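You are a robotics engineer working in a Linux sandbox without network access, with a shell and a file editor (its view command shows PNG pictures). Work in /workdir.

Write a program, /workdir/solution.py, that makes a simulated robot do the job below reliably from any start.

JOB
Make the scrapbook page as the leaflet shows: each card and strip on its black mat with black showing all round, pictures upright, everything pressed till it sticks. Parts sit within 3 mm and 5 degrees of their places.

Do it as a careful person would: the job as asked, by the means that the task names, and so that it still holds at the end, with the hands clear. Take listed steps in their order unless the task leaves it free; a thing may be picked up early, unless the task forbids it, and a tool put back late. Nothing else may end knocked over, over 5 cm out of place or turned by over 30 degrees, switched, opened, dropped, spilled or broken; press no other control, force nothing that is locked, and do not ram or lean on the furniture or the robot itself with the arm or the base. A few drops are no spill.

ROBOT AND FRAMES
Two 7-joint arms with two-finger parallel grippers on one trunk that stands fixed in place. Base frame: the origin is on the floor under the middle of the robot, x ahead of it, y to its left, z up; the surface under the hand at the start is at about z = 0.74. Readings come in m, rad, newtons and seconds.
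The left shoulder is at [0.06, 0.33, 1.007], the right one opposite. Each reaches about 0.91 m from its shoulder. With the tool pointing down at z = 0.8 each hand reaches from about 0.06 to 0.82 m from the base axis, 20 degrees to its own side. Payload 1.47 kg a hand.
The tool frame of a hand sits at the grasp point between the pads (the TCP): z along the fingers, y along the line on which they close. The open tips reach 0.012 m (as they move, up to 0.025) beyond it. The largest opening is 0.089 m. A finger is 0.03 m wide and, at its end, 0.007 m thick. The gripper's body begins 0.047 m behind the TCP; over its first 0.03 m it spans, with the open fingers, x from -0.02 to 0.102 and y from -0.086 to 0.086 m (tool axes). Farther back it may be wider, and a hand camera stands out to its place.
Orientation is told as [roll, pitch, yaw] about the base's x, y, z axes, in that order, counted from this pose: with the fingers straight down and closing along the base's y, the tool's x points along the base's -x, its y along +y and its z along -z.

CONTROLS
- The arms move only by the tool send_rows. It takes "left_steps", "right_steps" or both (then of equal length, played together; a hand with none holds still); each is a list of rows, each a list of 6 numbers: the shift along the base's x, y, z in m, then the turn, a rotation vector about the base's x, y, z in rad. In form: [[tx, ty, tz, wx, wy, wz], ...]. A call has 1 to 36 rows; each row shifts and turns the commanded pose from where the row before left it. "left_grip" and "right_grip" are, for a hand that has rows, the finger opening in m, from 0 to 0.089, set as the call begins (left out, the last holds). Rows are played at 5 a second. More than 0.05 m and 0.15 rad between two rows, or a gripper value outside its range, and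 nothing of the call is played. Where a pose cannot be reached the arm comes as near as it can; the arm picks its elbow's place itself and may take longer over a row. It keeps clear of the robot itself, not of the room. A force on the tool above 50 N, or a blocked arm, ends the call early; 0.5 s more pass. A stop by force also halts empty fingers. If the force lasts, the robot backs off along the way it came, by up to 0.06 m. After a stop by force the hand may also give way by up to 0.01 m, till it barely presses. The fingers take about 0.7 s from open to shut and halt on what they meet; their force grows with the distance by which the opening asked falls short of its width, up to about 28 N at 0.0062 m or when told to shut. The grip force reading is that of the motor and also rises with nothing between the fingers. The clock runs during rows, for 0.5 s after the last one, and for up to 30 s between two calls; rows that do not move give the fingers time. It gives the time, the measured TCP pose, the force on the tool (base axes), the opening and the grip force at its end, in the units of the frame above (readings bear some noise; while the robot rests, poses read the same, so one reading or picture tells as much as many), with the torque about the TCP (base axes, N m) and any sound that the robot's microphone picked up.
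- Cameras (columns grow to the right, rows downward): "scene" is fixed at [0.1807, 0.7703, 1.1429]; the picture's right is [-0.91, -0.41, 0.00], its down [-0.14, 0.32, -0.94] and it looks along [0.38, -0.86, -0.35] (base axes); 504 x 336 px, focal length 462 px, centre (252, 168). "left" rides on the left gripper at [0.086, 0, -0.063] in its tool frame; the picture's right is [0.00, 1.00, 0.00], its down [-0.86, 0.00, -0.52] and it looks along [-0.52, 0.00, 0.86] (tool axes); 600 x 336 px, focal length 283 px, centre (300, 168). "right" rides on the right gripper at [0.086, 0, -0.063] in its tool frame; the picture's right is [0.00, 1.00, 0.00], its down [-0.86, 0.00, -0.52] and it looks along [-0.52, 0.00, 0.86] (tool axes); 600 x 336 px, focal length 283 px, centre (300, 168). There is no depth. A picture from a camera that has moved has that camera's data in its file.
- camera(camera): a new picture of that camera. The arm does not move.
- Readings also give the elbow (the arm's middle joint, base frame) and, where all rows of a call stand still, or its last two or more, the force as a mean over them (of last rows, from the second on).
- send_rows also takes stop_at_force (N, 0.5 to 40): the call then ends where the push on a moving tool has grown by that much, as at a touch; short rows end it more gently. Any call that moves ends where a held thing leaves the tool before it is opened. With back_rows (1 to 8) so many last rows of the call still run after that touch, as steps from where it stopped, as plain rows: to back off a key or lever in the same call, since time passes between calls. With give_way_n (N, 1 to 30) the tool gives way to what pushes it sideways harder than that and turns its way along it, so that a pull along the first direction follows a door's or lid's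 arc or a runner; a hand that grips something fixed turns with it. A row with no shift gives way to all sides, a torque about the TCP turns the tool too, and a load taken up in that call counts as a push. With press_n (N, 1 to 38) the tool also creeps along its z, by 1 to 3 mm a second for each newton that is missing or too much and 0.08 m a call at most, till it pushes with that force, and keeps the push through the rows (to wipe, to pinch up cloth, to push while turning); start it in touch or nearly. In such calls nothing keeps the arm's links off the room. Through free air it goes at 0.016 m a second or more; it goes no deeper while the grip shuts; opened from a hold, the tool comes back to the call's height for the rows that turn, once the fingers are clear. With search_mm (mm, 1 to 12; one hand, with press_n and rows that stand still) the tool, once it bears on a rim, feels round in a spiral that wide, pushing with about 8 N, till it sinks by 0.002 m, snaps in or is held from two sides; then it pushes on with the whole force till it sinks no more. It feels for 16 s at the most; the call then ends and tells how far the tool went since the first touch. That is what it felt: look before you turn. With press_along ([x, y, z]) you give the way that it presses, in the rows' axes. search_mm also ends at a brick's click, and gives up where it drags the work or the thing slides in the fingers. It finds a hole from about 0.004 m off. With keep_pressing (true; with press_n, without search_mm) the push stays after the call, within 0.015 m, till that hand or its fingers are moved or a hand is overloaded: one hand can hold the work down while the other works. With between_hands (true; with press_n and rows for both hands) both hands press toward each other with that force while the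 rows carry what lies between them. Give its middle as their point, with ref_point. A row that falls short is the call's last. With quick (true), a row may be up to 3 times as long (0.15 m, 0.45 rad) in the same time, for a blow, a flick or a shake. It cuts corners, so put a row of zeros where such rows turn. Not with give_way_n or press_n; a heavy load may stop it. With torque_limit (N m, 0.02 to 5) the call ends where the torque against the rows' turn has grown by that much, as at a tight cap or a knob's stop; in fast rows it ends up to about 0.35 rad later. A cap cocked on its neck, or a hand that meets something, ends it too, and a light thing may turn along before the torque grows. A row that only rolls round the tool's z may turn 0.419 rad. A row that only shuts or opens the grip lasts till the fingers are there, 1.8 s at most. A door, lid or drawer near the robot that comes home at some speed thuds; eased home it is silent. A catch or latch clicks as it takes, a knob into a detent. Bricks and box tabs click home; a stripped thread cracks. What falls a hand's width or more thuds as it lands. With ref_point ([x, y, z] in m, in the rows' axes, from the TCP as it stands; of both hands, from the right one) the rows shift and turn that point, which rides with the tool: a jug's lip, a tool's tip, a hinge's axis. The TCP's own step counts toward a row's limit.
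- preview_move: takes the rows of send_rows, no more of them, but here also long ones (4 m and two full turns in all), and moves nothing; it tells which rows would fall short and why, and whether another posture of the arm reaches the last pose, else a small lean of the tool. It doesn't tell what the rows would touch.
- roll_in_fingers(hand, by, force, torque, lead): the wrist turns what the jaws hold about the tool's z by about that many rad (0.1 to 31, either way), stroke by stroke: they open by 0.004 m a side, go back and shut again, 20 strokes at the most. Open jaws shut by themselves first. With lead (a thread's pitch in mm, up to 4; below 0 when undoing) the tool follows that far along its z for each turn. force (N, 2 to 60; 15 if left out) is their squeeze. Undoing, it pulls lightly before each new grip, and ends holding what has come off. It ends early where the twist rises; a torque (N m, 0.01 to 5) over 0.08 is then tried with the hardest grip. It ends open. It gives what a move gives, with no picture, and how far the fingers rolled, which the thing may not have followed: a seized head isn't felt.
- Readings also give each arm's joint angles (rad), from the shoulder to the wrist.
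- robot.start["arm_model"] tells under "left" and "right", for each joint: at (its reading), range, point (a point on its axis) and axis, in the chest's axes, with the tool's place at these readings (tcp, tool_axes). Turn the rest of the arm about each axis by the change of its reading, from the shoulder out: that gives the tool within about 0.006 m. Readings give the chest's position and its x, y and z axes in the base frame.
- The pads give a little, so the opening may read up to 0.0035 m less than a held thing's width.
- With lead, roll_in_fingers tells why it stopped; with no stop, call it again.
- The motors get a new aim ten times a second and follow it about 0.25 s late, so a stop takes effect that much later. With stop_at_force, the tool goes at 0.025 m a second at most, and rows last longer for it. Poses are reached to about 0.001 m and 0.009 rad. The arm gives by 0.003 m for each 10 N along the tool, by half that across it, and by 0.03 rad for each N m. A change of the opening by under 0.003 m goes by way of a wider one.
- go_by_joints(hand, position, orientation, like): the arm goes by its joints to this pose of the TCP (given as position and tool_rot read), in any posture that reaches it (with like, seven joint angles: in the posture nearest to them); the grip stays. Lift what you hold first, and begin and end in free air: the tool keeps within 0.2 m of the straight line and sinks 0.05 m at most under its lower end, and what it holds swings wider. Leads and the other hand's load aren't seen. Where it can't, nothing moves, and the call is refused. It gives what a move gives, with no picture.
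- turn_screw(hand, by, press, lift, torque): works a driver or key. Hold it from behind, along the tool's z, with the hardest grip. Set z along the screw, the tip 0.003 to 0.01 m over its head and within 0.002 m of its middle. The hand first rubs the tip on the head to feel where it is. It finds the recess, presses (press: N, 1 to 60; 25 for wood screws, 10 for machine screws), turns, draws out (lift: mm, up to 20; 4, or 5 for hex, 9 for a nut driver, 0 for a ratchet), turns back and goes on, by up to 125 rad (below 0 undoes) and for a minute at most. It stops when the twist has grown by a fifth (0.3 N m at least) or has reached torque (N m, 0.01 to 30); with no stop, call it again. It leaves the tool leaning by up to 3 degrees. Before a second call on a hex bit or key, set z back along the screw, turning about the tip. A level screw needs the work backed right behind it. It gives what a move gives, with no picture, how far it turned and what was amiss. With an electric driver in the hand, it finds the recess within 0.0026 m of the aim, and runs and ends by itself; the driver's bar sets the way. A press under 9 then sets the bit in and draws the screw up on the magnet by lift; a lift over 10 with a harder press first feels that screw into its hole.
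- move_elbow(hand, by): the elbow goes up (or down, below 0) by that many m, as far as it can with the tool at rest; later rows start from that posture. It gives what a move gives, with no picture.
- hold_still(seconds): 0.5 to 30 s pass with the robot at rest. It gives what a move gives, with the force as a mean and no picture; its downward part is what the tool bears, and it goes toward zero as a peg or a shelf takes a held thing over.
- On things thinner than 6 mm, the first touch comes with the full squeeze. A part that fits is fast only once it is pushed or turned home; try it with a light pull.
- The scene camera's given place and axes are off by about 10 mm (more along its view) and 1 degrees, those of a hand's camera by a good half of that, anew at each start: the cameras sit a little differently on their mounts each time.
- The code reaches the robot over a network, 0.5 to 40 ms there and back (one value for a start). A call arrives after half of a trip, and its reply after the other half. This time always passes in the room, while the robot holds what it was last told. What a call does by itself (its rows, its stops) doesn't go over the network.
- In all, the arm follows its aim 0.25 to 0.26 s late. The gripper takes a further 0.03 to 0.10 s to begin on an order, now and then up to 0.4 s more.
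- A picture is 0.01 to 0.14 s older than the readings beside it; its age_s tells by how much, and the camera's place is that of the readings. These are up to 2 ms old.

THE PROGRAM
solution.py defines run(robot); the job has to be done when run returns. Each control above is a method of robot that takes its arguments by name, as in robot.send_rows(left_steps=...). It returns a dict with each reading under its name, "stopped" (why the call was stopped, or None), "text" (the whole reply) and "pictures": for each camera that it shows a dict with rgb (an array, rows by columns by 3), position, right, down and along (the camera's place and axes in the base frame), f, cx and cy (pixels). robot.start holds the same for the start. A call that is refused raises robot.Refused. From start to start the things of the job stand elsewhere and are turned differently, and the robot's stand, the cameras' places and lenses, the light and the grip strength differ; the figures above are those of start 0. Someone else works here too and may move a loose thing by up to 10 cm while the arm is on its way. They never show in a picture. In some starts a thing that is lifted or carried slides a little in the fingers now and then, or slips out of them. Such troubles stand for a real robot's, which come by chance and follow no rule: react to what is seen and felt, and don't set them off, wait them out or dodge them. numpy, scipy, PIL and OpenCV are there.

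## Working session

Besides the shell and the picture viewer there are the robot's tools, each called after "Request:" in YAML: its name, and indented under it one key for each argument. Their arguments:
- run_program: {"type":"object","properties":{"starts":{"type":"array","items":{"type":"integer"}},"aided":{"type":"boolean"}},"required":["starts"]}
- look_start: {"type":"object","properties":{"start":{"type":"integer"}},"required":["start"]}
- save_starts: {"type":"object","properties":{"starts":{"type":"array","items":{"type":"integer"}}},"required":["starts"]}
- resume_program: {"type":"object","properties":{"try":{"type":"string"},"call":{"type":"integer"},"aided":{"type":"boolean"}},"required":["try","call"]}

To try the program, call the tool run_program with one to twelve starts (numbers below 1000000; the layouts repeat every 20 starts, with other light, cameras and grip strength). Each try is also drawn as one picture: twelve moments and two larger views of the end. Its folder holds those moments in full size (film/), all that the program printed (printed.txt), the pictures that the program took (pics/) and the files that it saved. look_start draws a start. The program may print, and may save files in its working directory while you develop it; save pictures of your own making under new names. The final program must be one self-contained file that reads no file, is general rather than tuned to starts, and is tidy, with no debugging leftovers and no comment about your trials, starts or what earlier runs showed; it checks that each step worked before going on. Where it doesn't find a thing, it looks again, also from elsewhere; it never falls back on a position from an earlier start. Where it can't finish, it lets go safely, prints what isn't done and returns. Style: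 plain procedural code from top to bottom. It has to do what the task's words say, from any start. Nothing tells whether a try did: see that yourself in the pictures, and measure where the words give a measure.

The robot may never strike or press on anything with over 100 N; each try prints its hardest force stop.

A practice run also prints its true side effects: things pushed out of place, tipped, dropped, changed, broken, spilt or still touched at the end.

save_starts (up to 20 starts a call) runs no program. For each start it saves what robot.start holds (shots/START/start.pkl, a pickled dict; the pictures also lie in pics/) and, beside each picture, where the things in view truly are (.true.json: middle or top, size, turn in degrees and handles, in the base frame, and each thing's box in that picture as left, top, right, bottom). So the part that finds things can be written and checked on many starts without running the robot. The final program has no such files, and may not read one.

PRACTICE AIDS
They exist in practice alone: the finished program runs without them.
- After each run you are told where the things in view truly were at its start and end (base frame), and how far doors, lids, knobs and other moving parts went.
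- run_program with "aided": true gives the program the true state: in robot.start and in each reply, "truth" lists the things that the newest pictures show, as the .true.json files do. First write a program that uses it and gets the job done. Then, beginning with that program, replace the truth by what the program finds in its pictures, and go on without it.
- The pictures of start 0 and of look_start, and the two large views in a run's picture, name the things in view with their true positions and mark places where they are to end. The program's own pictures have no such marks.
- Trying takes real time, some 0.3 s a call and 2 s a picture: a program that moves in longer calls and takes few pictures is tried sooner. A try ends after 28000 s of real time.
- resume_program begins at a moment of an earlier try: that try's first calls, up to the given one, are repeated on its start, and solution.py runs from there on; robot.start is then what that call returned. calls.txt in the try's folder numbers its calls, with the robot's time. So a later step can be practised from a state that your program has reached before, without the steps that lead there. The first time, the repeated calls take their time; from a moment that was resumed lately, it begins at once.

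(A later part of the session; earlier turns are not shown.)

Request:
run_program:
  starts: [41,52]
  aided: true

```text
start 41: the program ran to its end; ended at 2676 s after 2115 calls; force stops 13, the hardest at 72 N; side effects: none; picture: runs/057_start41/film.png
truly, at the start (base frame, m): thin black strip middle [0.42, 0.135, 0.756], turned 0.0 degrees; orange pattern strip middle [0.42, 0.08, 0.756], turned 0.0 degrees; small black mat middle [0.495, -0.442, 0.756], turned -90.0 degrees; small beach print middle [0.495, -0.328, 0.756], turned -90.0 degrees; small black mat middle [0.385, -0.442, 0.756], turned -90.0 degrees; motto card middle [0.385, -0.328, 0.756], turned -90.0 degrees; small black mat middle [0.275, -0.442, 0.756], turned -90.0 degrees; small hills print middle [0.275, -0.328, 0.756], turned -90.0 degrees; broad black strip middle [0.42, 0.264, 0.756], turned 0.0 degrees; grey marbled band middle [0.42, 0.196, 0.756], turned 0.0 degrees; gold chipboard star middle [0.262, 0.095, 0.757], turned -90.0 degrees; brown chipboard compass middle [0.26, 0.165, 0.756], turned -90.0 degrees; red chipboard aeroplane middle [0.26, 0.235, 0.757], turned -90.0 degrees; polka-dot album page middle [0.38, -0.11, 0.747], turned -90.0 degrees; pink project board middle [0.38, -0.11, 0.747], turned -90.0 degrees; scrapbook page leaflet middle [0.712, -0.187, 0.873], turned -88.0 degrees
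truly, at the end (base frame, m): thin black strip middle [0.422, 0.136, 0.756], turned 0.0 degrees; orange pattern strip middle [0.422, 0.081, 0.756], turned 0.0 degrees; small black mat middle [0.498, -0.441, 0.756], turned -90.0 degrees; small beach print middle [0.497, -0.327, 0.756], turned -90.0 degrees; small black mat middle [0.388, -0.441, 0.756], turned -90.0 degrees; motto card middle [0.387, -0.327, 0.756], turned -90.0 degrees; small black mat middle [0.278, -0.441, 0.756], turned -90.0 degrees; small hills print middle [0.277, -0.327, 0.756], turned -90.0 degrees; broad black strip middle [0.421, 0.265, 0.756], turned 0.0 degrees; grey marbled band middle [0.421, 0.197, 0.756], turned 0.0 degrees; gold chipboard star middle [0.264, 0.096, 0.757], turned -90.0 degrees; brown chipboard compass middle [0.262, 0.166, 0.756], turned -90.0 degrees; red chipboard aeroplane middle [0.512, -0.221, 0.75], turned -90.0 degrees
Not done: left mat, middle mat, right mat, broad black strip, thin black strip, beach print, motto card, hills print, grey band, orange strip, compass, star

start 52: the program ran to its end; ended at 1979 s after 1503 calls; force stops 8, the hardest at 66 N; side effects: none; picture: runs/057_start52/film.png
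truly, at the start (base frame, m): thin black strip middle [0.52, 0.185, 0.756], turned 0.0 degrees; orange pattern strip middle [0.52, 0.13, 0.756], turned 0.0 degrees; small black mat middle [0.595, -0.392, 0.756], turned -90.0 degrees; small beach print middle [0.595, -0.278, 0.756], turned -90.0 degrees; small black mat middle [0.485, -0.392, 0.756], turned -90.0 degrees; motto card middle [0.485, -0.278, 0.756], turned -90.0 degrees; small black mat middle [0.375, -0.392, 0.756], turned -90.0 degrees; small hills print middle [0.375, -0.278, 0.756], turned -90.0 degrees; broad black strip middle [0.52, 0.314, 0.756], turned 0.0 degrees; grey marbled band middle [0.52, 0.246, 0.756], turned 0.0 degrees; gold chipboard star middle [0.362, 0.145, 0.757], turned -90.0 degrees; brown chipboard compass middle [0.36, 0.215, 0.756], turned -90.0 degrees; red chipboard aeroplane middle [0.36, 0.285, 0.757], turned -90.0 degrees; polka-dot album page middle [0.48, -0.06, 0.747], turned -90.0 degrees; pink project board middle [0.48, -0.06, 0.747], turned -90.0 degrees; scrapbook page leaflet middle [0.81, -0.024, 0.873], turned -92.0 degrees
truly, at the end (base frame, m): thin black strip middle [0.522, 0.186, 0.756], turned 0.0 degrees; orange pattern strip middle [0.522, 0.131, 0.756], turned 0.0 degrees; small black mat middle [0.598, -0.391, 0.756], turned -90.0 degrees; small beach print middle [0.598, -0.277, 0.756], turned -90.0 degrees; small black mat middle [0.488, -0.391, 0.756], turned -90.0 degrees; motto card middle [0.488, -0.277, 0.756], turned -90.0 degrees; small black mat middle [0.378, -0.391, 0.756], turned -90.0 degrees; small hills print middle [0.378, -0.277, 0.756], turned -90.0 degrees; broad black strip middle [0.522, 0.315, 0.756], turned 0.0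 degrees; grey marbled band middle [0.522, 0.247, 0.756], turned 0.0 degrees; gold chipboard star middle [0.364, 0.145, 0.757], turned -90.0 degrees; brown chipboard compass middle [0.362, 0.215, 0.756], turned -90.0 degrees; red chipboard aeroplane middle [0.33, -0.484, 1.032], turned 11.0 degrees
Not done: left mat, middle mat, right mat, broad black strip, thin black strip, beach print, motto card, hills print, grey band, orange strip, aeroplane, compass, star
```

```bash
cd /workdir; for d in runs/057_*; do echo $d; grep -E "RES|STOP|SOUND|FAIL|Stopped|CLINGS" $d/out.txt | cut -c1-150 | head -60; grep -E "pushed|stays|pressing" $d/out.txt | head -9;  grep stays $d/out.txt | awk '{print ($5>$6?$5:$6)}' | sort | head -5 | tr '\n' ' '; done
```

```text
runs/057_start41
 215    CLINGS #20 aeroplane 0.00 0.00 | [ 127.  -114.    12.5    0. ] tilt 7
 215 RES EVENT 0 True [ 127.  -114.    12.5    0. ] tilt 7
 227 RES   rub True [ 127.  -113.    -0.5   -1. ]
 230 RES drift 0 4 [-0.4  0.4 -1.2]
 245    STOP stopped in row 2 (right hand): the force on the tool passed  [ 128.5 -113.3   29.4    0.    -0.1  -91.4]
 305    STOP stopped in row 3 (right hand): the force on the tool passed  [ 130.8 -117.    29.4    1.     0.5  -90.5]
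 320 RES drift 0 10 [ 2.6 -2.2  0.2]
 370    STOP stopped in row 3 (right hand): the force on the tool passed  [ 131.1 -118.8   29.3    0.7    0.6  -90.2]
 413 RES drift 0 10 [ 1.3 -1.6 -1.1]
 413 RES remount
 529    STOP stopped in row 3 (right hand): the force on the tool passed  [ 131.1 -119.9   29.4   -0.6   -0.6   91.9]
 563 RES drift 0 10 [ 3.6 -2.7  0.4]
 563 RES remount
 709 RES drift 1 10 [-0. -0. -0.]
 796 RES drift 1 10 [0.  0.2 0. ]
 883 RES drift 1 10 [-0.   0.1 -0.1]
 902    CLINGS #102 aeroplane 0.00 0.00 | [ 125.  -111.     7.5  -11. ] tilt 38
 902 RES EVENT 1 True [ 125.  -111.     7.5  -11. ] tilt 38
 912    CLINGS #103 aeroplane 0.05 0.24 | [ 123.  -115.     0.5  -12. ]
 912 RES   rub False [ 123.  -115.     0.5  -12. ]
 923 RES   rub True [ 123.  -115.     0.5  -12. ]
 927 RES drift 1 2 [ -5.3  -0.5 -12.1]
 927 RES remount
1039    STOP stopped in row 3 (right hand): the force on the tool passed  [ 129.8 -117.4   29.5   -0.5   -0.5   90. ]
1064 RES drift 0 10 [ 2.3 -1.5 -3.3]
1064 RES remount
1182    STOP stopped in row 3 (right hand): the force on the tool passed  [ 130.2 -119.4   29.6   -0.6   -0.5   91.2]
1215 RES drift 0 10 [ 2.4 -1.9 -1. ]
1215 RES remount
1340    STOP stopped in row 3 (right hand): the force on the tool passed  [ 130.8 -119.1   29.3   -0.3   -0.6   91.3]
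1374 RES drift 0 10 [ 2.7 -1.7 -2. ]
1374 RES remount
1496    STOP stopped in row 2 (right hand): the force on the tool passed  [ 128.6 -116.9   29.4   -0.1   -0.1   91.1]
1529 RES drift 0 10 [ 0.  -0.  -0.1]
1616 RES drift 1 10 [-0.   0.2  0.1]
1701 RES drift 1 10 [0.  0.1 0. ]
1787 RES drift 1 10 [0.  0.1 0. ]
1874 RES drift 1 10 [-0.1  0.  -0.1]
1906    STOP stopped in row 3 (right hand): the force on the tool passed  [ 131.3 -117.1   29.4   -0.2   -0.4   91.7]
1918    CLINGS #222 aeroplane 0.00 0.00 | [ 133.  -116.    11.5    0. ] tilt 1
1918 RES EVENT 0 True [ 133.  -116.    11.5    0. ] tilt 1
1930 RES   rub True [ 132.  -116.     0.5    1. ]
1933 RES drift 0 5 [ 3.1 -2.2  0.2]
1933 RES remount
2052    STOP stopped in row 3 (right hand): the force on the tool passed  [ 130.2 -118.5   29.5   -0.6   -0.4   91. ]
2086 RES drift 0 10 [ 1.2 -1.  -2.6]
2119    STOP stopped in row 2 (right hand): the force on the tool passed  [ 130.4 -117.6   29.6   -0.1    0.    88.3]
2179 RES drift 0 10 [ 0.   0.2 -0. ]
2184    STOP stopped in row 2 (right hand): the force on the tool passed  [ 130.4 -117.5   29.9    0.    -0.2   88.2]
2244    STOP stopped in row 2 (right hand): the force on the tool passed  [ 130.4 -117.3   29.4   -0.1   -0.1   87.9]
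2269 RES drift 0 10 [ 1.8  0.6 -2.6]
2269 RES remount
2394    CLINGS #277 aeroplane 0.00 0.00 | [ 128.  -115.    13.5    0. ] tilt 2
2394 RES EVENT 1 True [ 128.  -115.    13.5    0. ] tilt 2
2404 RES   rub True [ 127.  -114.     0.5   -1. ]
2408 RES drift 1 8 [ 0.1  0.6 -1.4]
2482    CLINGS #288 aeroplane 0.00 0.00 | [ 128.  -113.    13.5    0. ] tilt 6
2482 RES EVENT 1 True [ 128.  -113.    13.5    0. ] tilt 6
2493 RES   rub True [ 129.  -113.    -0.5    0. ]
2496 RES drift 1 9 [1.6 1.2 0.7]
 172    pressing [-0.7, -1.8, 16.7]
 174    pushed 4.7 0 then 16.6
 175    stays #15 aeroplane 0.88 1.00 | [ 127.  -113.    -0.5    0. ]
 186    pressing [-0.8, -1.5, 16.0]
 188    pushed 4.6 0 then 16.5
 189    stays #17 aeroplane 1.00 1.00 | [ 127.  -113.    -0.5    0. ]
 195    pressing [-2.7, -0.4, 16.5]
 197    pushed 4.6 0 then 16.1
 198    stays #18 aeroplane 1.00 1.00 | [ 127.  -113.    -0.5    0. ]
0.57 0.73 0.73 0.73 0.73 runs/057_start52
 251    STOP stopped in row 3 (right hand): the force on the tool passed  [ 133.9 -113.5   29.2    0.7    0.2  -89.4]
 284 RES drift 0 10 [4.2 0.6 0. ]
 284 RES remount
 400    STOP stopped in row 3 (right hand): the force on the tool passed  [ 132.5 -118.9   29.5    0.6    0.5  -89.9]
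 403    CLINGS #40 aeroplane 0.03 0.18 | [ 134.  -117.    -0.5   -3. ]
 403 RES EVENT 0 False [ 134.  -117.    -0.5   -3. ]
 414    CLINGS #41 aeroplane 0.02 0.23 | [ 134.  -117.    -0.5   -3. ]
 414 RES   rub False [ 134.  -117.    -0.5   -3. ]
 426    CLINGS #42 aeroplane 0.06 0.21 | [ 134.  -117.    -0.5   -3. ]
 426 RES   rub False [ 134.  -117.    -0.5   -3. ]
 437    CLINGS #43 aeroplane 0.02 0.19 | [ 134.  -117.    -0.5   -3. ]
 437 RES   rub False [ 134.  -117.    -0.5   -3. ]
 440 RES drift 0 7 [ 5.9 -2.5 -3.1]
 440 RES remount
 560    STOP stopped in row 3 (right hand): the force on the tool passed  [ 133.7 -119.8   29.5   -1.2   -0.9   91.5]
 564    CLINGS #57 aeroplane 0.35 0.23 | [ 131.  -117.    -0.5    1. ]
 564 RES EVENT 0 False [ 131.  -117.    -0.5    1. ]
 575 RES   rub True [ 132.  -117.    -0.5    1. ]
 578 RES drift 0 7 [ 3.5 -2.5  0.3]
 578 RES remount
 701    STOP stopped in row 2 (right hand): the force on the tool passed  [ 129.6 -118.    29.6    0.3    0.2  -90. ]
 734 RES drift 0 10 [ 1.9 -2.  -0.3]
 760    CLINGS #79 aeroplane 0.00 0.00 | [ 130.  -116.    11.5   -1. ] tilt 9
 760 RES EVENT 1 True [ 130.  -116.    11.5   -1. ] tilt 9
 771    CLINGS #80 aeroplane 0.28 0.09 | [ 131.  -116.     8.5   -1. ] tilt 13
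 771 RES   rub False [ 131.  -116.     8.5   -1. ] tilt 13
 782 RES   rub True [ 123.  -115.    -0.5   -1. ]
 785 RES drift 1 3 [-5.   2.2 -0.4]
 870 RES drift 1 10 [ 0.  -0.1 -0. ]
 955 RES drift 1 10 [-0.1 -0.  -0. ]
 955 RES remount
1029    CLINGS #113 aeroplane 0.00 0.00 | [ 129.  -114.    12.5    0. ] tilt 8
1029 RES EVENT 1 True [ 129.  -114.    12.5    0. ] tilt 8
1039 RES   rub True [ 128.  -114.    -0.5    0. ]
1042 RES drift 1 3 [0.6 0.3 0. ]
1097    CLINGS #121 aeroplane 0.00 0.00 | [ 128.  -114.    12.5    2. ] tilt 7
1097 RES EVENT 0 True [ 128.  -114.    12.5    2. ] tilt 7
1108 RES   rub True [ 127.  -113.    -0.5    2. ]
1112 RES drift 0 6 [-1.1  0.9  1.5]
1118    STOP stopped in row 2 (right hand): the force on the tool passed  [ 128.7 -114.9   29.4    0.1    0.   -87.8]
1178    STOP stopped in row 2 (right hand): the force on the tool passed  [ 132.6 -116.7   29.4    1.3    0.6  -87.1]
1202 RES drift 0 10 [ 5.3 -2.1  0.3]
1202 RES remount
1313    STOP stopped in row 3 (right hand): the force on the tool passed  [ 133.6 -120.7   29.4    1.1    0.7  -89.5]
1316    CLINGS #147 aeroplane 0.04 0.15 | [ 133.  -117.    -0.5    0. ]
1316 RES EVENT 0 False [ 133.  -117.    -0.5    0. ]
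1328    CLINGS #148 aeroplane 0.00 0.00 | [ 133.  -118.    -0.5    0. ]
1328 RES   rub False [ 133.  -118.    -0.5    0. ]
1339    CLINGS #149 aeroplane 0.11 0.35 | [ 133.  -118.    -0.5    0. ]
1339 RES   rub False [ 133.  -118.    -0.5    0. ]
1350    CLINGS #150 aeroplane 0.00 0.00 | [ 133.  -118.    -0.5    0. ]
1350 RES   rub False [ 133.  -118.    -0.5    0. ]
1354 RES drift 0 7 [ 5.2 -3.2 -0.1]
1354 RES remount
1470    CLINGS #163 aeroplane 0.35 0.23 | [ 127.  -115.     0.5    1. ]
1470 RES EVENT 0 True [ 127.  -115.     0.5    1. ]
1474    STOP stopped in row 2 (right hand): the force on the tool passed  [ 133.6 -120.4   29.5   -0.7   -0.5   91.5]
1479    CLINGS #164 aeroplane 0.00 0.00 | [ 132.  -119.    -0.5    1. ]
1479 RES   rub False [ 132.  -119.    -0.5    1. ]
1490    CLINGS #165 aeroplane 0.04 0.10 | [ 132.  -119.    -0.5    1. ]
 186    pressing [-1.8, 0.3, 15.8]
 188    pushed 4.5 0 then 16.4
 189    stays #15 aeroplane 1.00 1.00 | [ 127.  -113.    -0.5    0. ]
 200    pressing [-4.6, -1.9, 17.0]
 202    pushed 4.3 0 then 17.3
 203    stays #17 aeroplane 1.00 1.00 | [ 127.  -113.    -0.5    0. ]
 209    pressing [-2.7, -0.5, 16.0]
 211    pushed 4.4 0 then 16.5
 212    stays #18 aeroplane 1.00 1.00 | [ 127.  -114.    -0.5    0. ]
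0.73 0.73 0.73 0.73 0.73 
```

```bash
cd /workdir; ls; cat build.sh; wc -l src/*; tail -30 runs/057_start52/out.txt
```

```text
aided.py
an0.py
an1.py
an2.py
an3.py
an4.py
bk.py
build.sh
cal.pkl
cal1.py
cal2.py
cal3.py
calsets.pkl
cc.pkl
cc.py
cc2.py
dbg.py
dev.py
dots.pkl
dots_code.py
dr.py
ed.py
ev.py
final.py
grid.py
l2.py
lg.py
lib0.py
m1.txt
m2.txt
mc.py
mkmos.py
mkset.py
mos.pkl
nom.py
off1.py
ov.py
page.npy
pics
rel.py
rs.py
runs
sd.py
set.pkl
sh.sh
shots
sm.py
solution.py
sq.py
src
src_v1
src_v2
start0
t1.py
t10.py
t11.py
t12.py
t13.py
t2.py
t20.py
t3.py
t4.py
t5.py
t6.py
t7.py
t8.py
t9.py
v
vl.py
x1.py
xb.py
xb2.py
xc1.py
xc2.py
xc3.py
xc4.py
xc5.py
xc6.py
xc7.py
xc8.py
xc9.py
xdrag.py
xdrop.py
xlib.py
xp.py
xpush.py
xpush2.py
xpush3.py
xs1.py
cd /workdir; cat src/[a-h]_*.py > final.py; if [ "$1" = final ]; then cp final.py solution.py; else cat final.py dev.py $1 > solution.py; fi; python3 -c "import solution"; wc -l final.py
   62 src/a_head.py
   42 src/b_kit.py
  167 src/c_geometry.py
  114 src/d_page.py
  131 src/e_parts.py
  145 src/f_arms.py
  121 src/g_plan.py
  405 src/h_job.py
 1187 total
1770    stays #197 aeroplane 0.73 0.27 | [ 127.  -114.    -0.5    0. ]
1776    pressing [-4.4, -1.6, 17.3]
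1777    pushed 4.6 0 then 17.5
1778    stays #198 aeroplane 0.73 0.27 | [ 128.  -114.    -0.5    0. ]
1784    pressing [-1.7, -0.7, 16.6]
1785    pushed 4.4 0 then 16.0
1786    stays #199 aeroplane 0.73 0.27 | [ 128.  -114.    -0.5   -3. ]
1792    pressing [-3.3, -1.2, 15.2]
1793    pushed 4.7 0 then 16.5
1794    stays #200 aeroplane 0.73 0.27 | [ 128.  -114.    -0.5   -3. ]
1800    pressing [-2.8, -1.5, 15.8]
1801    pushed 4.6 0 then 16.9
1802    stays #201 aeroplane 0.73 0.27 | [ 128.  -114.    -0.5   -3. ]
1808    pressing [-1.6, 0.4, 14.1]
1809    pushed 4.4 0 then 15.5
1810    stays #202 aeroplane 0.73 0.27 | [ 128.  -114.    -0.5   -3. ]
1815    pressing [-1.7, 0.2, 15.3]
1817    pushed 4.6 0 then 17.2
1818    stays #203 aeroplane 0.73 0.27 | [ 127.  -112.     6.5   -1. ] tilt 30
1823    pressing [-1.8, 0.1, 15.6]
1825    pushed 4.4 0 then 16.8
1826    stays #204 aeroplane 0.73 0.27 | [ 128.  -112.     5.5   -3. ] tilt 30
1829   #205 check aeroplane None | [  80.  -100.    54.5    0. ] tilt 77
1834   #206 check aeroplane None | [ 79.  -99.   89.5 -41. ] tilt 79
1834  check aeroplane False off 0.4
1834 RES drift 1 10 [0. 0. 0.]
1834 RES remount
1974 RES [63, 46] [5, 4]
Stopped: the aeroplane is nowhere to be seen
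Not done: left mat, middle mat, right mat, broad black strip, thin black strip, beach print, motto card, hills print, grey band, orange strip, aeroplane, compass, star
```

```bash
cd /workdir; cat src/h_job.py; cat xc9.py
```

```text
# ---------------------------------------------------------------- getting to know the scene

def photo(job, hand, picture=None):
    """A hand camera's picture, taken once the arm has come to rest, with the pose and opening of its fingers."""
    if picture is None:
        job.reading = job.robot.hold_still(seconds=0.6)
        picture = job.robot.camera(camera=hand)['pictures'][hand]
    return dict(picture, tool=np.r_[job.reading[hand + '_position'], job.reading[hand + '_tool_rot']],
                opening=job.reading[hand + '_width'])


def look(job, hand, track=False, masked=True):
    """A new view in the page's frame.  With `track` it first updates the page's pose; None if the page is not there."""
    arm = job.hands[hand]
    picture = photo(job, hand)
    view = make_view(picture, arm.mount)
    page = track_page(view, arm.page, arm.mosaic) if track else arm.page
    if page is None:
        return None
    arm.page = over(page, arm.page[2])
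    if not masked:
        view.clear[:] = 1
    view.origin, view.axes = (view.origin - page[:3]) @ axes_of(page), axes_of(page).T @ view.axes
    return view


def find_page(job):
    """Find the page roughly: in the first pictures, or else from other places."""
    views = [make_view(photo(job, hand, job.reading['pictures'][hand]), np.zeros(7)) for hand in SIDE]
    page = spot_page(views, TABLE_Z + PAGE_OVER_TABLE)
    for hand, u in (('left', -0.05), ('right', -0.05), ('left', 0.05), ('right', 0.05)):
        if page is None:
            come_over(job, hand, level(u, 0, 0.3, SIDE[hand] * QUARTER), WIDEST)
            views.append(make_view(photo(job, hand), np.zeros(7)))
            page = spot_page(views, TABLE_Z + PAGE_OVER_TABLE)
    for arm in job.hands.values():
        arm.page = arm.page if page is None else page
    return page is not None


def learn_page(job, hand):
    """Calibrate a hand's camera on the bare page, whose height the finger tips feel."""
    arm, side = job.hands[hand], SIDE[hand]
    for higher in (0, 0.02, 0.04):
        pictures = []
        for u, v, z, turns in ((0, -0.04, 0.18, 1), (0.03, 0, 0.16, 2), (-0.01, 0.05, 0.15, 3), (-0.03, 0.03, 0.10, 1)):
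            come_over(job, hand, level(u, side * v, z + higher, side * turns * QUARTER), WIDEST)
            pictures.append(photo(job, hand))
        glide(job, hand, level(u, side * v, 0.06, side * QUARTER), opening=0)
        if not touch_down(job, hand, level(u, side * v, 0, side * QUARTER), 0.012):
            continue
        arm.page = compose(arm.page, level(0, 0, tool(job, hand)[2] - tip_depth(0) + TOUCH_SINK))
        rise(job, hand, 0.06)
        found = calibrate(pictures, arm.page)
        if found is not None:
            arm.mount, arm.page = found
            arm.mosaic = learn_mosaic([make_view(picture, arm.mount) for picture in pictures], arm.page)
            return True
    return False


def refind_page(job, hand):
    """Find the page again from high over it, in case the board has been moved."""
    arm = job.hands[hand]
    rise(job, hand, 0.11)
    for v, z in ((0, 0.18), (0.06, 0.26), (-0.06, 0.26)):
        glide(job, hand, level(-0.02, v, z, SIDE[hand] * QUARTER))
        view = make_view(photo(job, hand), arm.mount)
        page = track_page(view, arm.page, arm.mosaic)
        rough = spot_page([view], arm.page[2]) if page is None else None
        if rough is not None:
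            rough = register_page(view, rough, np.array([0.02, 0.02, 0.001, 1e-5, 1e-5, 0.05]))
            page = track_page(view, rough, arm.mosaic)
        if page is not None:
            moves = {name: relative(arm.page, other.page) for name, other in job.hands.items()}
            for name, other in job.hands.items():
                other.page = over(compose(page, moves[name]), other.page[2])
            return True
    return False


def vantage(job, spot, height, yaws):
    """A hand and a pose from which its camera has this spot in clear view, or None."""
    for back in (0, 0.05, 0.1):
        for yaw in yaws:
            for hand in sorted(SIDE, key=lambda hand: stretch(job, hand, level(*spot[:2], 0))[0]):
                pose = compose(level(spot[0] - back, spot[1], height, yaw), level(0.01, 0, 0))
                if reachable(job, hand, pose):
                    return hand, pose
    return None


def search(job, wanted):
    """Look for parts that are not accounted for: round the first one's last place, then all over the board."""
    spots = [wanted[0].pose[:2]] * 2 if wanted[0].pose is not None else []
    spots += [(0, v) for v in (0.28, -0.28, 0.28, -0.28, 0.1, -0.1, 0.45, -0.42)]
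    spots += [(-0.17, v) for v in (0.25, 0, -0.25)]
    for number, spot in enumerate(spots):
        outward = QUARTER if spot[1] > 0 else -QUARTER
        repeats = sum(np.array_equal(spot, other) for other in spots[:number])
        choice = vantage(job, spot, 0.19, [outward, -outward, np.pi][repeats:])
        if all(part.seen for part in wanted) or choice is None:
            continue
        come_over(job, *choice, WIDEST)
        view = look(job, choice[0])
        for part in wanted:
            if not part.seen:
                near = level(*spot, RISER_OVER_PAGE - 0.002, part.first_turn if part.pose is None else part.pose[5])
                spreads = (LYING, TILTED) if len(wanted) == 1 else (LYING,)
                pose = locate(part, [apart(view, part, job.parts)], near, 0.17, np.pi, spreads)
                if pose is not None:
                    part.pose, part.seen = pose, True
    return all(part.seen for part in wanted)


# ---------------------------------------------------------------- handling one part

def radius(part):
    return np.linalg.norm(part.outline, axis=1).max()


def backing(job, part):
    """The black mat or strip on which a part belongs, or None."""
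    return next((other for other in job.parts if other.base < part.base and (other.place == part.place).all()), None)


def aim(job, part):
    """Where to lay a part: its place or, on a backing, halfway to where that really lies."""
    place, under = level(*part.place, part.base), backing(job, part)
    if under is not None:
        place[:2], place[5] = (place[:2] + under.pose[:2]) / 2, wrap(under.pose[5], np.pi) / 2
    return place


def misplacement(job, part):
    """How far a part's worst corner lies from its place or from the middle of its backing."""
    if abs(part.pose[2] - part.base) > 0.003 or np.abs(part.pose[3:5]).max() > 0.04:
        return np.inf
    corners = flat(box(*np.maximum(np.ptp(part.outline, axis=0), 0.05)))
    places, under = [level(*part.place, part.base)], backing(job, part)
    if under is not None:
        places.append(level(*under.pose[:2], part.base, wrap(under.pose[5], np.pi)))
    return max(np.linalg.norm(to_world(over(part.pose, part.base), corners) - to_world(place, corners), axis=1).max()
               for place in places)


def holding(job, plan):
    return abs(job.reading[plan.hand + '_width'] - plan.width) < 0.004


def note_brushed(job, part, tips, width):
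    """Mark the finished parts that a stray part or the fingers taking it may loosen, to press them again."""
    points = np.vstack([finger_soles(tips, width), to_world(part.pose, outline_pieces(part)[0])])
    for other in job.parts:
        if other.done and (other.place != part.place).any():
            outline = np.float32(to_world(other.pose, flat(other.outline))[:, :2] * 1000)
            if max(cv2.pointPolygonTest(outline, (x, y), True) for x, y, _ in points * 1000) > -2:
                for layer in job.parts:
                    layer.brushed |= layer.done and (layer.place == other.place).all()


def straddle(job, part, plan, grip):
    """Let the open fingers down on both sides of a part.  False if they do not get there."""
    hand, opening = plan.hand, plan.width + 2 * FINGER_GAP
    ready, goal = behind(grip.tips + grip.out * (grip.bite + 0.004), opening), behind(grip.tips, plan.width)
    glide(job, hand, ready + UP * 0.008, opening=opening)
    settle(job, hand, ready, radius(part) / 3)
    if np.linalg.norm(tool(job, hand)[:2] - ready[:2]) > FINGER_GAP:
        return False
    for enough in (0.0008, 0.002):
        glide(job, hand, goal - grip.out * 0.002 * grip.grounded, 0.001, stop_at_force=2)
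        if (tool(job, hand) - goal) @ grip.out < enough:
            return True
    return False


def inspect(job, part, hand):
    """Measure a loose part under the hand from two heights.  True if it lies otherwise than was thought."""
    views = [look(job, hand)]
    glide(job, hand, over(tool(job, hand), max(height_map(job, part).max(), part.pose[2] + 0.015) + 0.04))
    views.append(look(job, hand))
    pose = locate(part, [apart(view, part, job.parts) for view in views], part.pose, 0.02, 0.2, (LYING, TILTED))
    part.seen = pose is not None
    if pose is None:
        return True
    change, part.pose = relative(part.pose, pose), pose
    return (np.abs(change) > [0.008, 0.008, 0.005, 0.08, 0.08, 0.1]).any()


def pick(job, part, plan):
    """Take a part, if a close look finds it as planned.  Gives its pose in the tool's frame, or None."""
    hand = plan.hand
    arrived = come_over(job, hand, over(plan.tips, LOOK_HEIGHT), WIDEST)
    if arrived and inspect(job, part, hand) and part.seen:
        return None
    part.misses.append(plan.number)
    if not arrived or not part.seen:
        return None
    pose, heights = part.pose, height_map(job, part)
    grip = grip_at(part, pose, plan.hold, heights)
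    note_brushed(job, part, grip.tips, plan.width)
    if not straddle(job, part, plan, grip):
        return None
    send(job, hand, [STILL] * 4, plan.width - SQUEEZE)
    held = relative(tool(job, hand), pose)
    held[1] = relative(plan.hold.pose, np.zeros(6))[1]
    if holding(job, plan):
        lowest = to_world(pose, flat(part.outline))[:, 2].min()
        rise(job, hand, tool(job, hand)[2] - lowest + heights.max() + CARRY_CLEARANCE)
    part.seen = False
    return held if holding(job, plan) else None


def release_pose(plan, held, heights):
    """The tool's pose at which a held part is let go: just over its goal, with the tips clear of what lies there."""
    pose = compose(plan.goal, relative(held, np.zeros(6)))
    tips = compose(pose, -UP * tip_depth(plan.width))
    return pose + UP * (0.001 + max(0, -headroom(heights, tips, plan.width)))


def carry(job, part, plan, held, heights):
    """Bring a held part close over its goal.  Gives the view from there, or None if it or the page is gone."""
    above = release_pose(plan, held, heights)
    glide(job, plan.hand, above + UP * (heights.max() + CARRY_CLEARANCE - plan.goal[2]))
    if holding(job, plan):
        glide(job, plan.hand, above + UP * 0.004, 0.005, stop_at_force=3)
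    return look(job, plan.hand, track=True, masked=part.look == 'black') if holding(job, plan) else None


def lay(job, part, plan, held):
    """Carry a held part to its goal, measure it there against the page and let it down.  False if it was lost."""
    hand, heights = plan.hand, height_map(job, part)
    view = carry(job, part, plan, held, heights)
    if view is None and holding(job, plan):
        refind_page(job, hand)
        view = carry(job, part, plan, held, heights)
    here = tool(job, hand)
    pose = view and locate(part, [view], compose(here, held), 0.015, 0.25, (HELD,), 0.4)
    held = held if pose is None else relative(here, pose)
    if holding(job, plan):
        release = release_pose(plan, held, heights)
        settle(job, hand, release + UP * 0.003, radius(part))
        glide(job, hand, release, 0.001, stop_at_force=2)
        settle(job, hand, release, radius(part))
    part.pose = compose(tool(job, hand), held)
    if holding(job, plan):
        part.pose[2:5], part.misses = plan.goal[2:5], []
    return holding(job, plan)


def let_go(job, hand):
    send(job, hand, [STILL] * 3, job.reading[hand + '_width'] + 2 * FINGER_GAP)
    rise(job, hand, 0.06)


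def check(job, part, hand, stance):
    """Measure a part that should lie flat on the page."""
    part.seen = False
    for height in (0.085, 0.12):
        if not part.seen:
            glide(job, hand, over(stance, height), opening=WIDEST)
            view = look(job, hand, track=True)
            pose = view and locate(part, [view], part.pose, 0.015, 0.2, (PLACED,))
            if pose is not None:
                part.pose, part.seen = pose, True


def stand_over(job, part):
    """Bring a hand over a part at its place.  Gives the hand, its pose for looking and the spots to press."""
    long = radius(part) > 0.1
    strained = {hand: stretch(job, hand, part.pose)[0] > REACH - 0.025 for hand in SIDE}
    for far, hand in product((0.07, 0.04), sorted(SIDE, key=lambda hand: (strained[hand], job.hands[hand].parked))):
        turns = sorted([QUARTER, -QUARTER], key=lambda turn: abs(wrap(turn - tool(job, hand)[5])))
        for turn in turns + ([] if long else [0, np.pi]):
            spots = [compose(over(part.pose, part.base), level(0, v, part.thickness, turn))
                     for v in ([0, far, -far] if long else [0])]
            stance = compose(spots[0], level(-0.035 * long, 0, 0))
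            if all(reachable(job, hand, behind(spot, 0)) for spot in spots):
                if job.hands[hand].parked or abs(wrap(turn - tool(job, hand)[5])) > 0.5:
                    come_over(job, hand, over(stance, 0.11), WIDEST)
                return hand, stance, spots
    raise GiveUp(f'no hand reaches the {part.name}')


def press_spot(job, hand, spot, spread=0):
    """Press on a spot with the shut fingers, and then spread them there if asked.  False if it bore no push."""
    goal = behind(spot, 0)
    glide(job, hand, goal + UP * 0.012, opening=0)
    send(job, hand, [STILL] * 3)
    glide(job, hand, goal + UP * 0.003, 0.004, stop_at_force=3)
    height = push(job, hand, spread)
    rise(job, hand, goal[2] + 0.012)
    return abs(height - goal[2]) < 0.0025


def stays_down(job, part, hand):
    """Whether a part still lies under the finger tips that have pressed it."""
    return fit_part(part, [look(job, hand)], part.pose, np.array(PLACED))[1].max() > 0.55


def press(job, part):
    """Press a part down, a strip along its length, and measure it again.  False if that has to be repeated."""
    hand, stance, spots = stand_over(job, part)
    before, pressed = part.pose, True
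    for spot in spots:
        pressed = press_spot(job, hand, spot)
        for spread in (0.012, 0.024, 0.012):
            if stays_down(job, part, hand):
                break
            # It may cling to a finger tip: put it back, and rub the tips off it.
            press_spot(job, hand, spot, spread)
            pressed = False
        if not pressed:
            break
    rise(job, hand, 0.06)
    check(job, part, hand, stance)
    return pressed and np.linalg.norm(part.pose[:2] - before[:2]) < 0.0008


def take_handiest_mat(job, part):
    """The small mats are alike: give this place the one that is easiest to bring."""
    mats = [other for other in job.parts if other.name.endswith(' mat') and other.seen and not other.done]

    def cost(mat):
        plan = plan_move(job, mat, mat.pose, aim(job, part), height_map(job, mat))
        return np.inf if plan is None else plan.cost
    if any(mat is part for mat in mats):
        best = min(mats, key=cost)
        part.pose, best.pose = best.pose, part.pose


def mount_part(job, part, allowed):
    """Bring a part to its place and press it, however often it has to be found and laid again."""
    part.done = False
    for attempt in range(16):
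        if not part.seen and not search(job, [part]):
            raise GiveUp(f'the {part.name} is nowhere to be seen')
        limit = max(allowed, min(allowed + 0.0001 * attempt, 0.0024))
        if misplacement(job, part) < limit:
            if press(job, part) and misplacement(job, part) < limit + 0.0003:
                part.pose, part.done, part.brushed = over(part.pose, part.base), True, False
                return
            continue
        plan = plan_carry(job, part, aim(job, part))
        if plan is None:
            choice = vantage(job, part.pose, LOOK_HEIGHT, (QUARTER, -QUARTER, np.pi))
            if choice is None or attempt > 8:
                raise GiveUp(f'no hand can take the {part.name} to its place')
            come_over(job, *choice, WIDEST)
            inspect(job, part, choice[0])
            continue
        held = pick(job, part, plan)
        arrived = held is not None and lay(job, part, plan, held)
        let_go(job, plan.hand)
        if arrived:
            check(job, part, plan.hand, tool(job, plan.hand))
        if not part.seen:
            refind_page(job, plan.hand)
    raise GiveUp(f'the {part.name} will not stay in its place')


# ---------------------------------------------------------------- the job

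def look_over(job, parts):
    """Check finished parts again.  Pressing a card or band also presses the black part under it."""
    for part in parts:
        if not any(other.done and backing(job, other) is part for other in job.parts):
            check(job, part, *stand_over(job, part)[:2])
            if part.brushed or not part.seen or misplacement(job, part) > 0.003:
                mount_part(job, part, 0.0026)


def make_page(job):
    if not find_page(job) or not all(learn_page(job, hand) for hand in SIDE):
        raise GiveUp('the page cannot be made out')
    search(job, job.parts)
    job.risers = [riser_under(part) for part in job.parts if part.seen]
    for part in job.parts:
        take_handiest_mat(job, part)
        mount_part(job, part, 0.002)
        look_over(job, [other for other in job.parts if other.brushed])
    look_over(job, job.parts)


def clear_hands(job):
    """Set down whatever is still held, and take both hands away from the page."""
    for hand in sorted(SIDE, key=lambda hand: job.hands[hand].parked):
        if job.reading[hand + '_width'] > 0.01 and job.reading[hand + '_finger_force'] > 5:
            glide(job, hand, over(tool(job, hand), 0), 0.003, stop_at_force=3)
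            let_go(job, hand)
        park(job, hand)


def run(robot):
    hands = {hand: SimpleNamespace(page=level(0.48, 0, TABLE_Z + PAGE_OVER_TABLE), mount=np.zeros(7), mosaic=None,
                                   parked=False) for hand in SIDE}
    job = SimpleNamespace(robot=robot, reading=robot.start, hands=hands, parts=kit(), risers=[])
    try:
        make_page(job)
    except (GiveUp, robot.Refused, ValueError) as trouble:
        print('Stopped:', trouble)
    clear_hands(job)
    missing = [part.name for part in job.parts if not part.done]
    print('Not done: ' + ', '.join(missing) if missing else 'The page is finished.')

def _setup(job):
    find_page(job); [learn_page(job, h) for h in SIDE]; search(job, job.parts); job.risers = [riser_under(p) for p in job.parts if p.seen]
_V = [0]; _send = send
def send(job, hand, rows, opening=None, **k):
    if k.get('back_rows') and _V[0] == 1:
        length, bearing, _ = stretch(job, hand, tool(job, hand)); slant = 0.7 - 0.58 * length
        way = np.array([-np.sin(slant) * np.cos(bearing), np.sin(slant) * np.sin(bearing) * SIDE[hand], -np.cos(slant), 0, 0, 0])
        return _send(job, hand, [-way * .006] * 2 + [UP * .006] * 2)
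    return _send(job, hand, rows, opening, **k)
def make_page(job):
    _setup(job); part = job.parts[10]; mount_part(job, part, .0025); N = [0] * 2; E = [0] * 2
    try:
      for block in range(6):
        _V[0] = k = block % 2
        for m in range(4):
            h, stance, spots = stand_over(job, part); p0 = part.pose
            for n in range(10):
                ok = press_spot(job, h, spots[0]); N[k] += 1
                if not stays_down(job, part, h):
                    E[k] += 1; _say('RES EVENT', k, ok, _truth(part, part.pose))
                    for spread in (.012, .024, .012):
                        press_spot(job, h, spots[0], spread); r = stays_down(job, part, h); _say('RES   rub', r, _truth(part, part.pose))
                        if r: break
                    break
            rise(job, h, .06); check(job, part, h, stance); _say('RES drift', k, n + 1, _mm(part.pose - p0)[[0, 1, 5]])
            if not part.seen or misplacement(job, part) > .004: _say('RES remount'); mount_part(job, part, .0025)
    finally: _say('RES', N, E)
```

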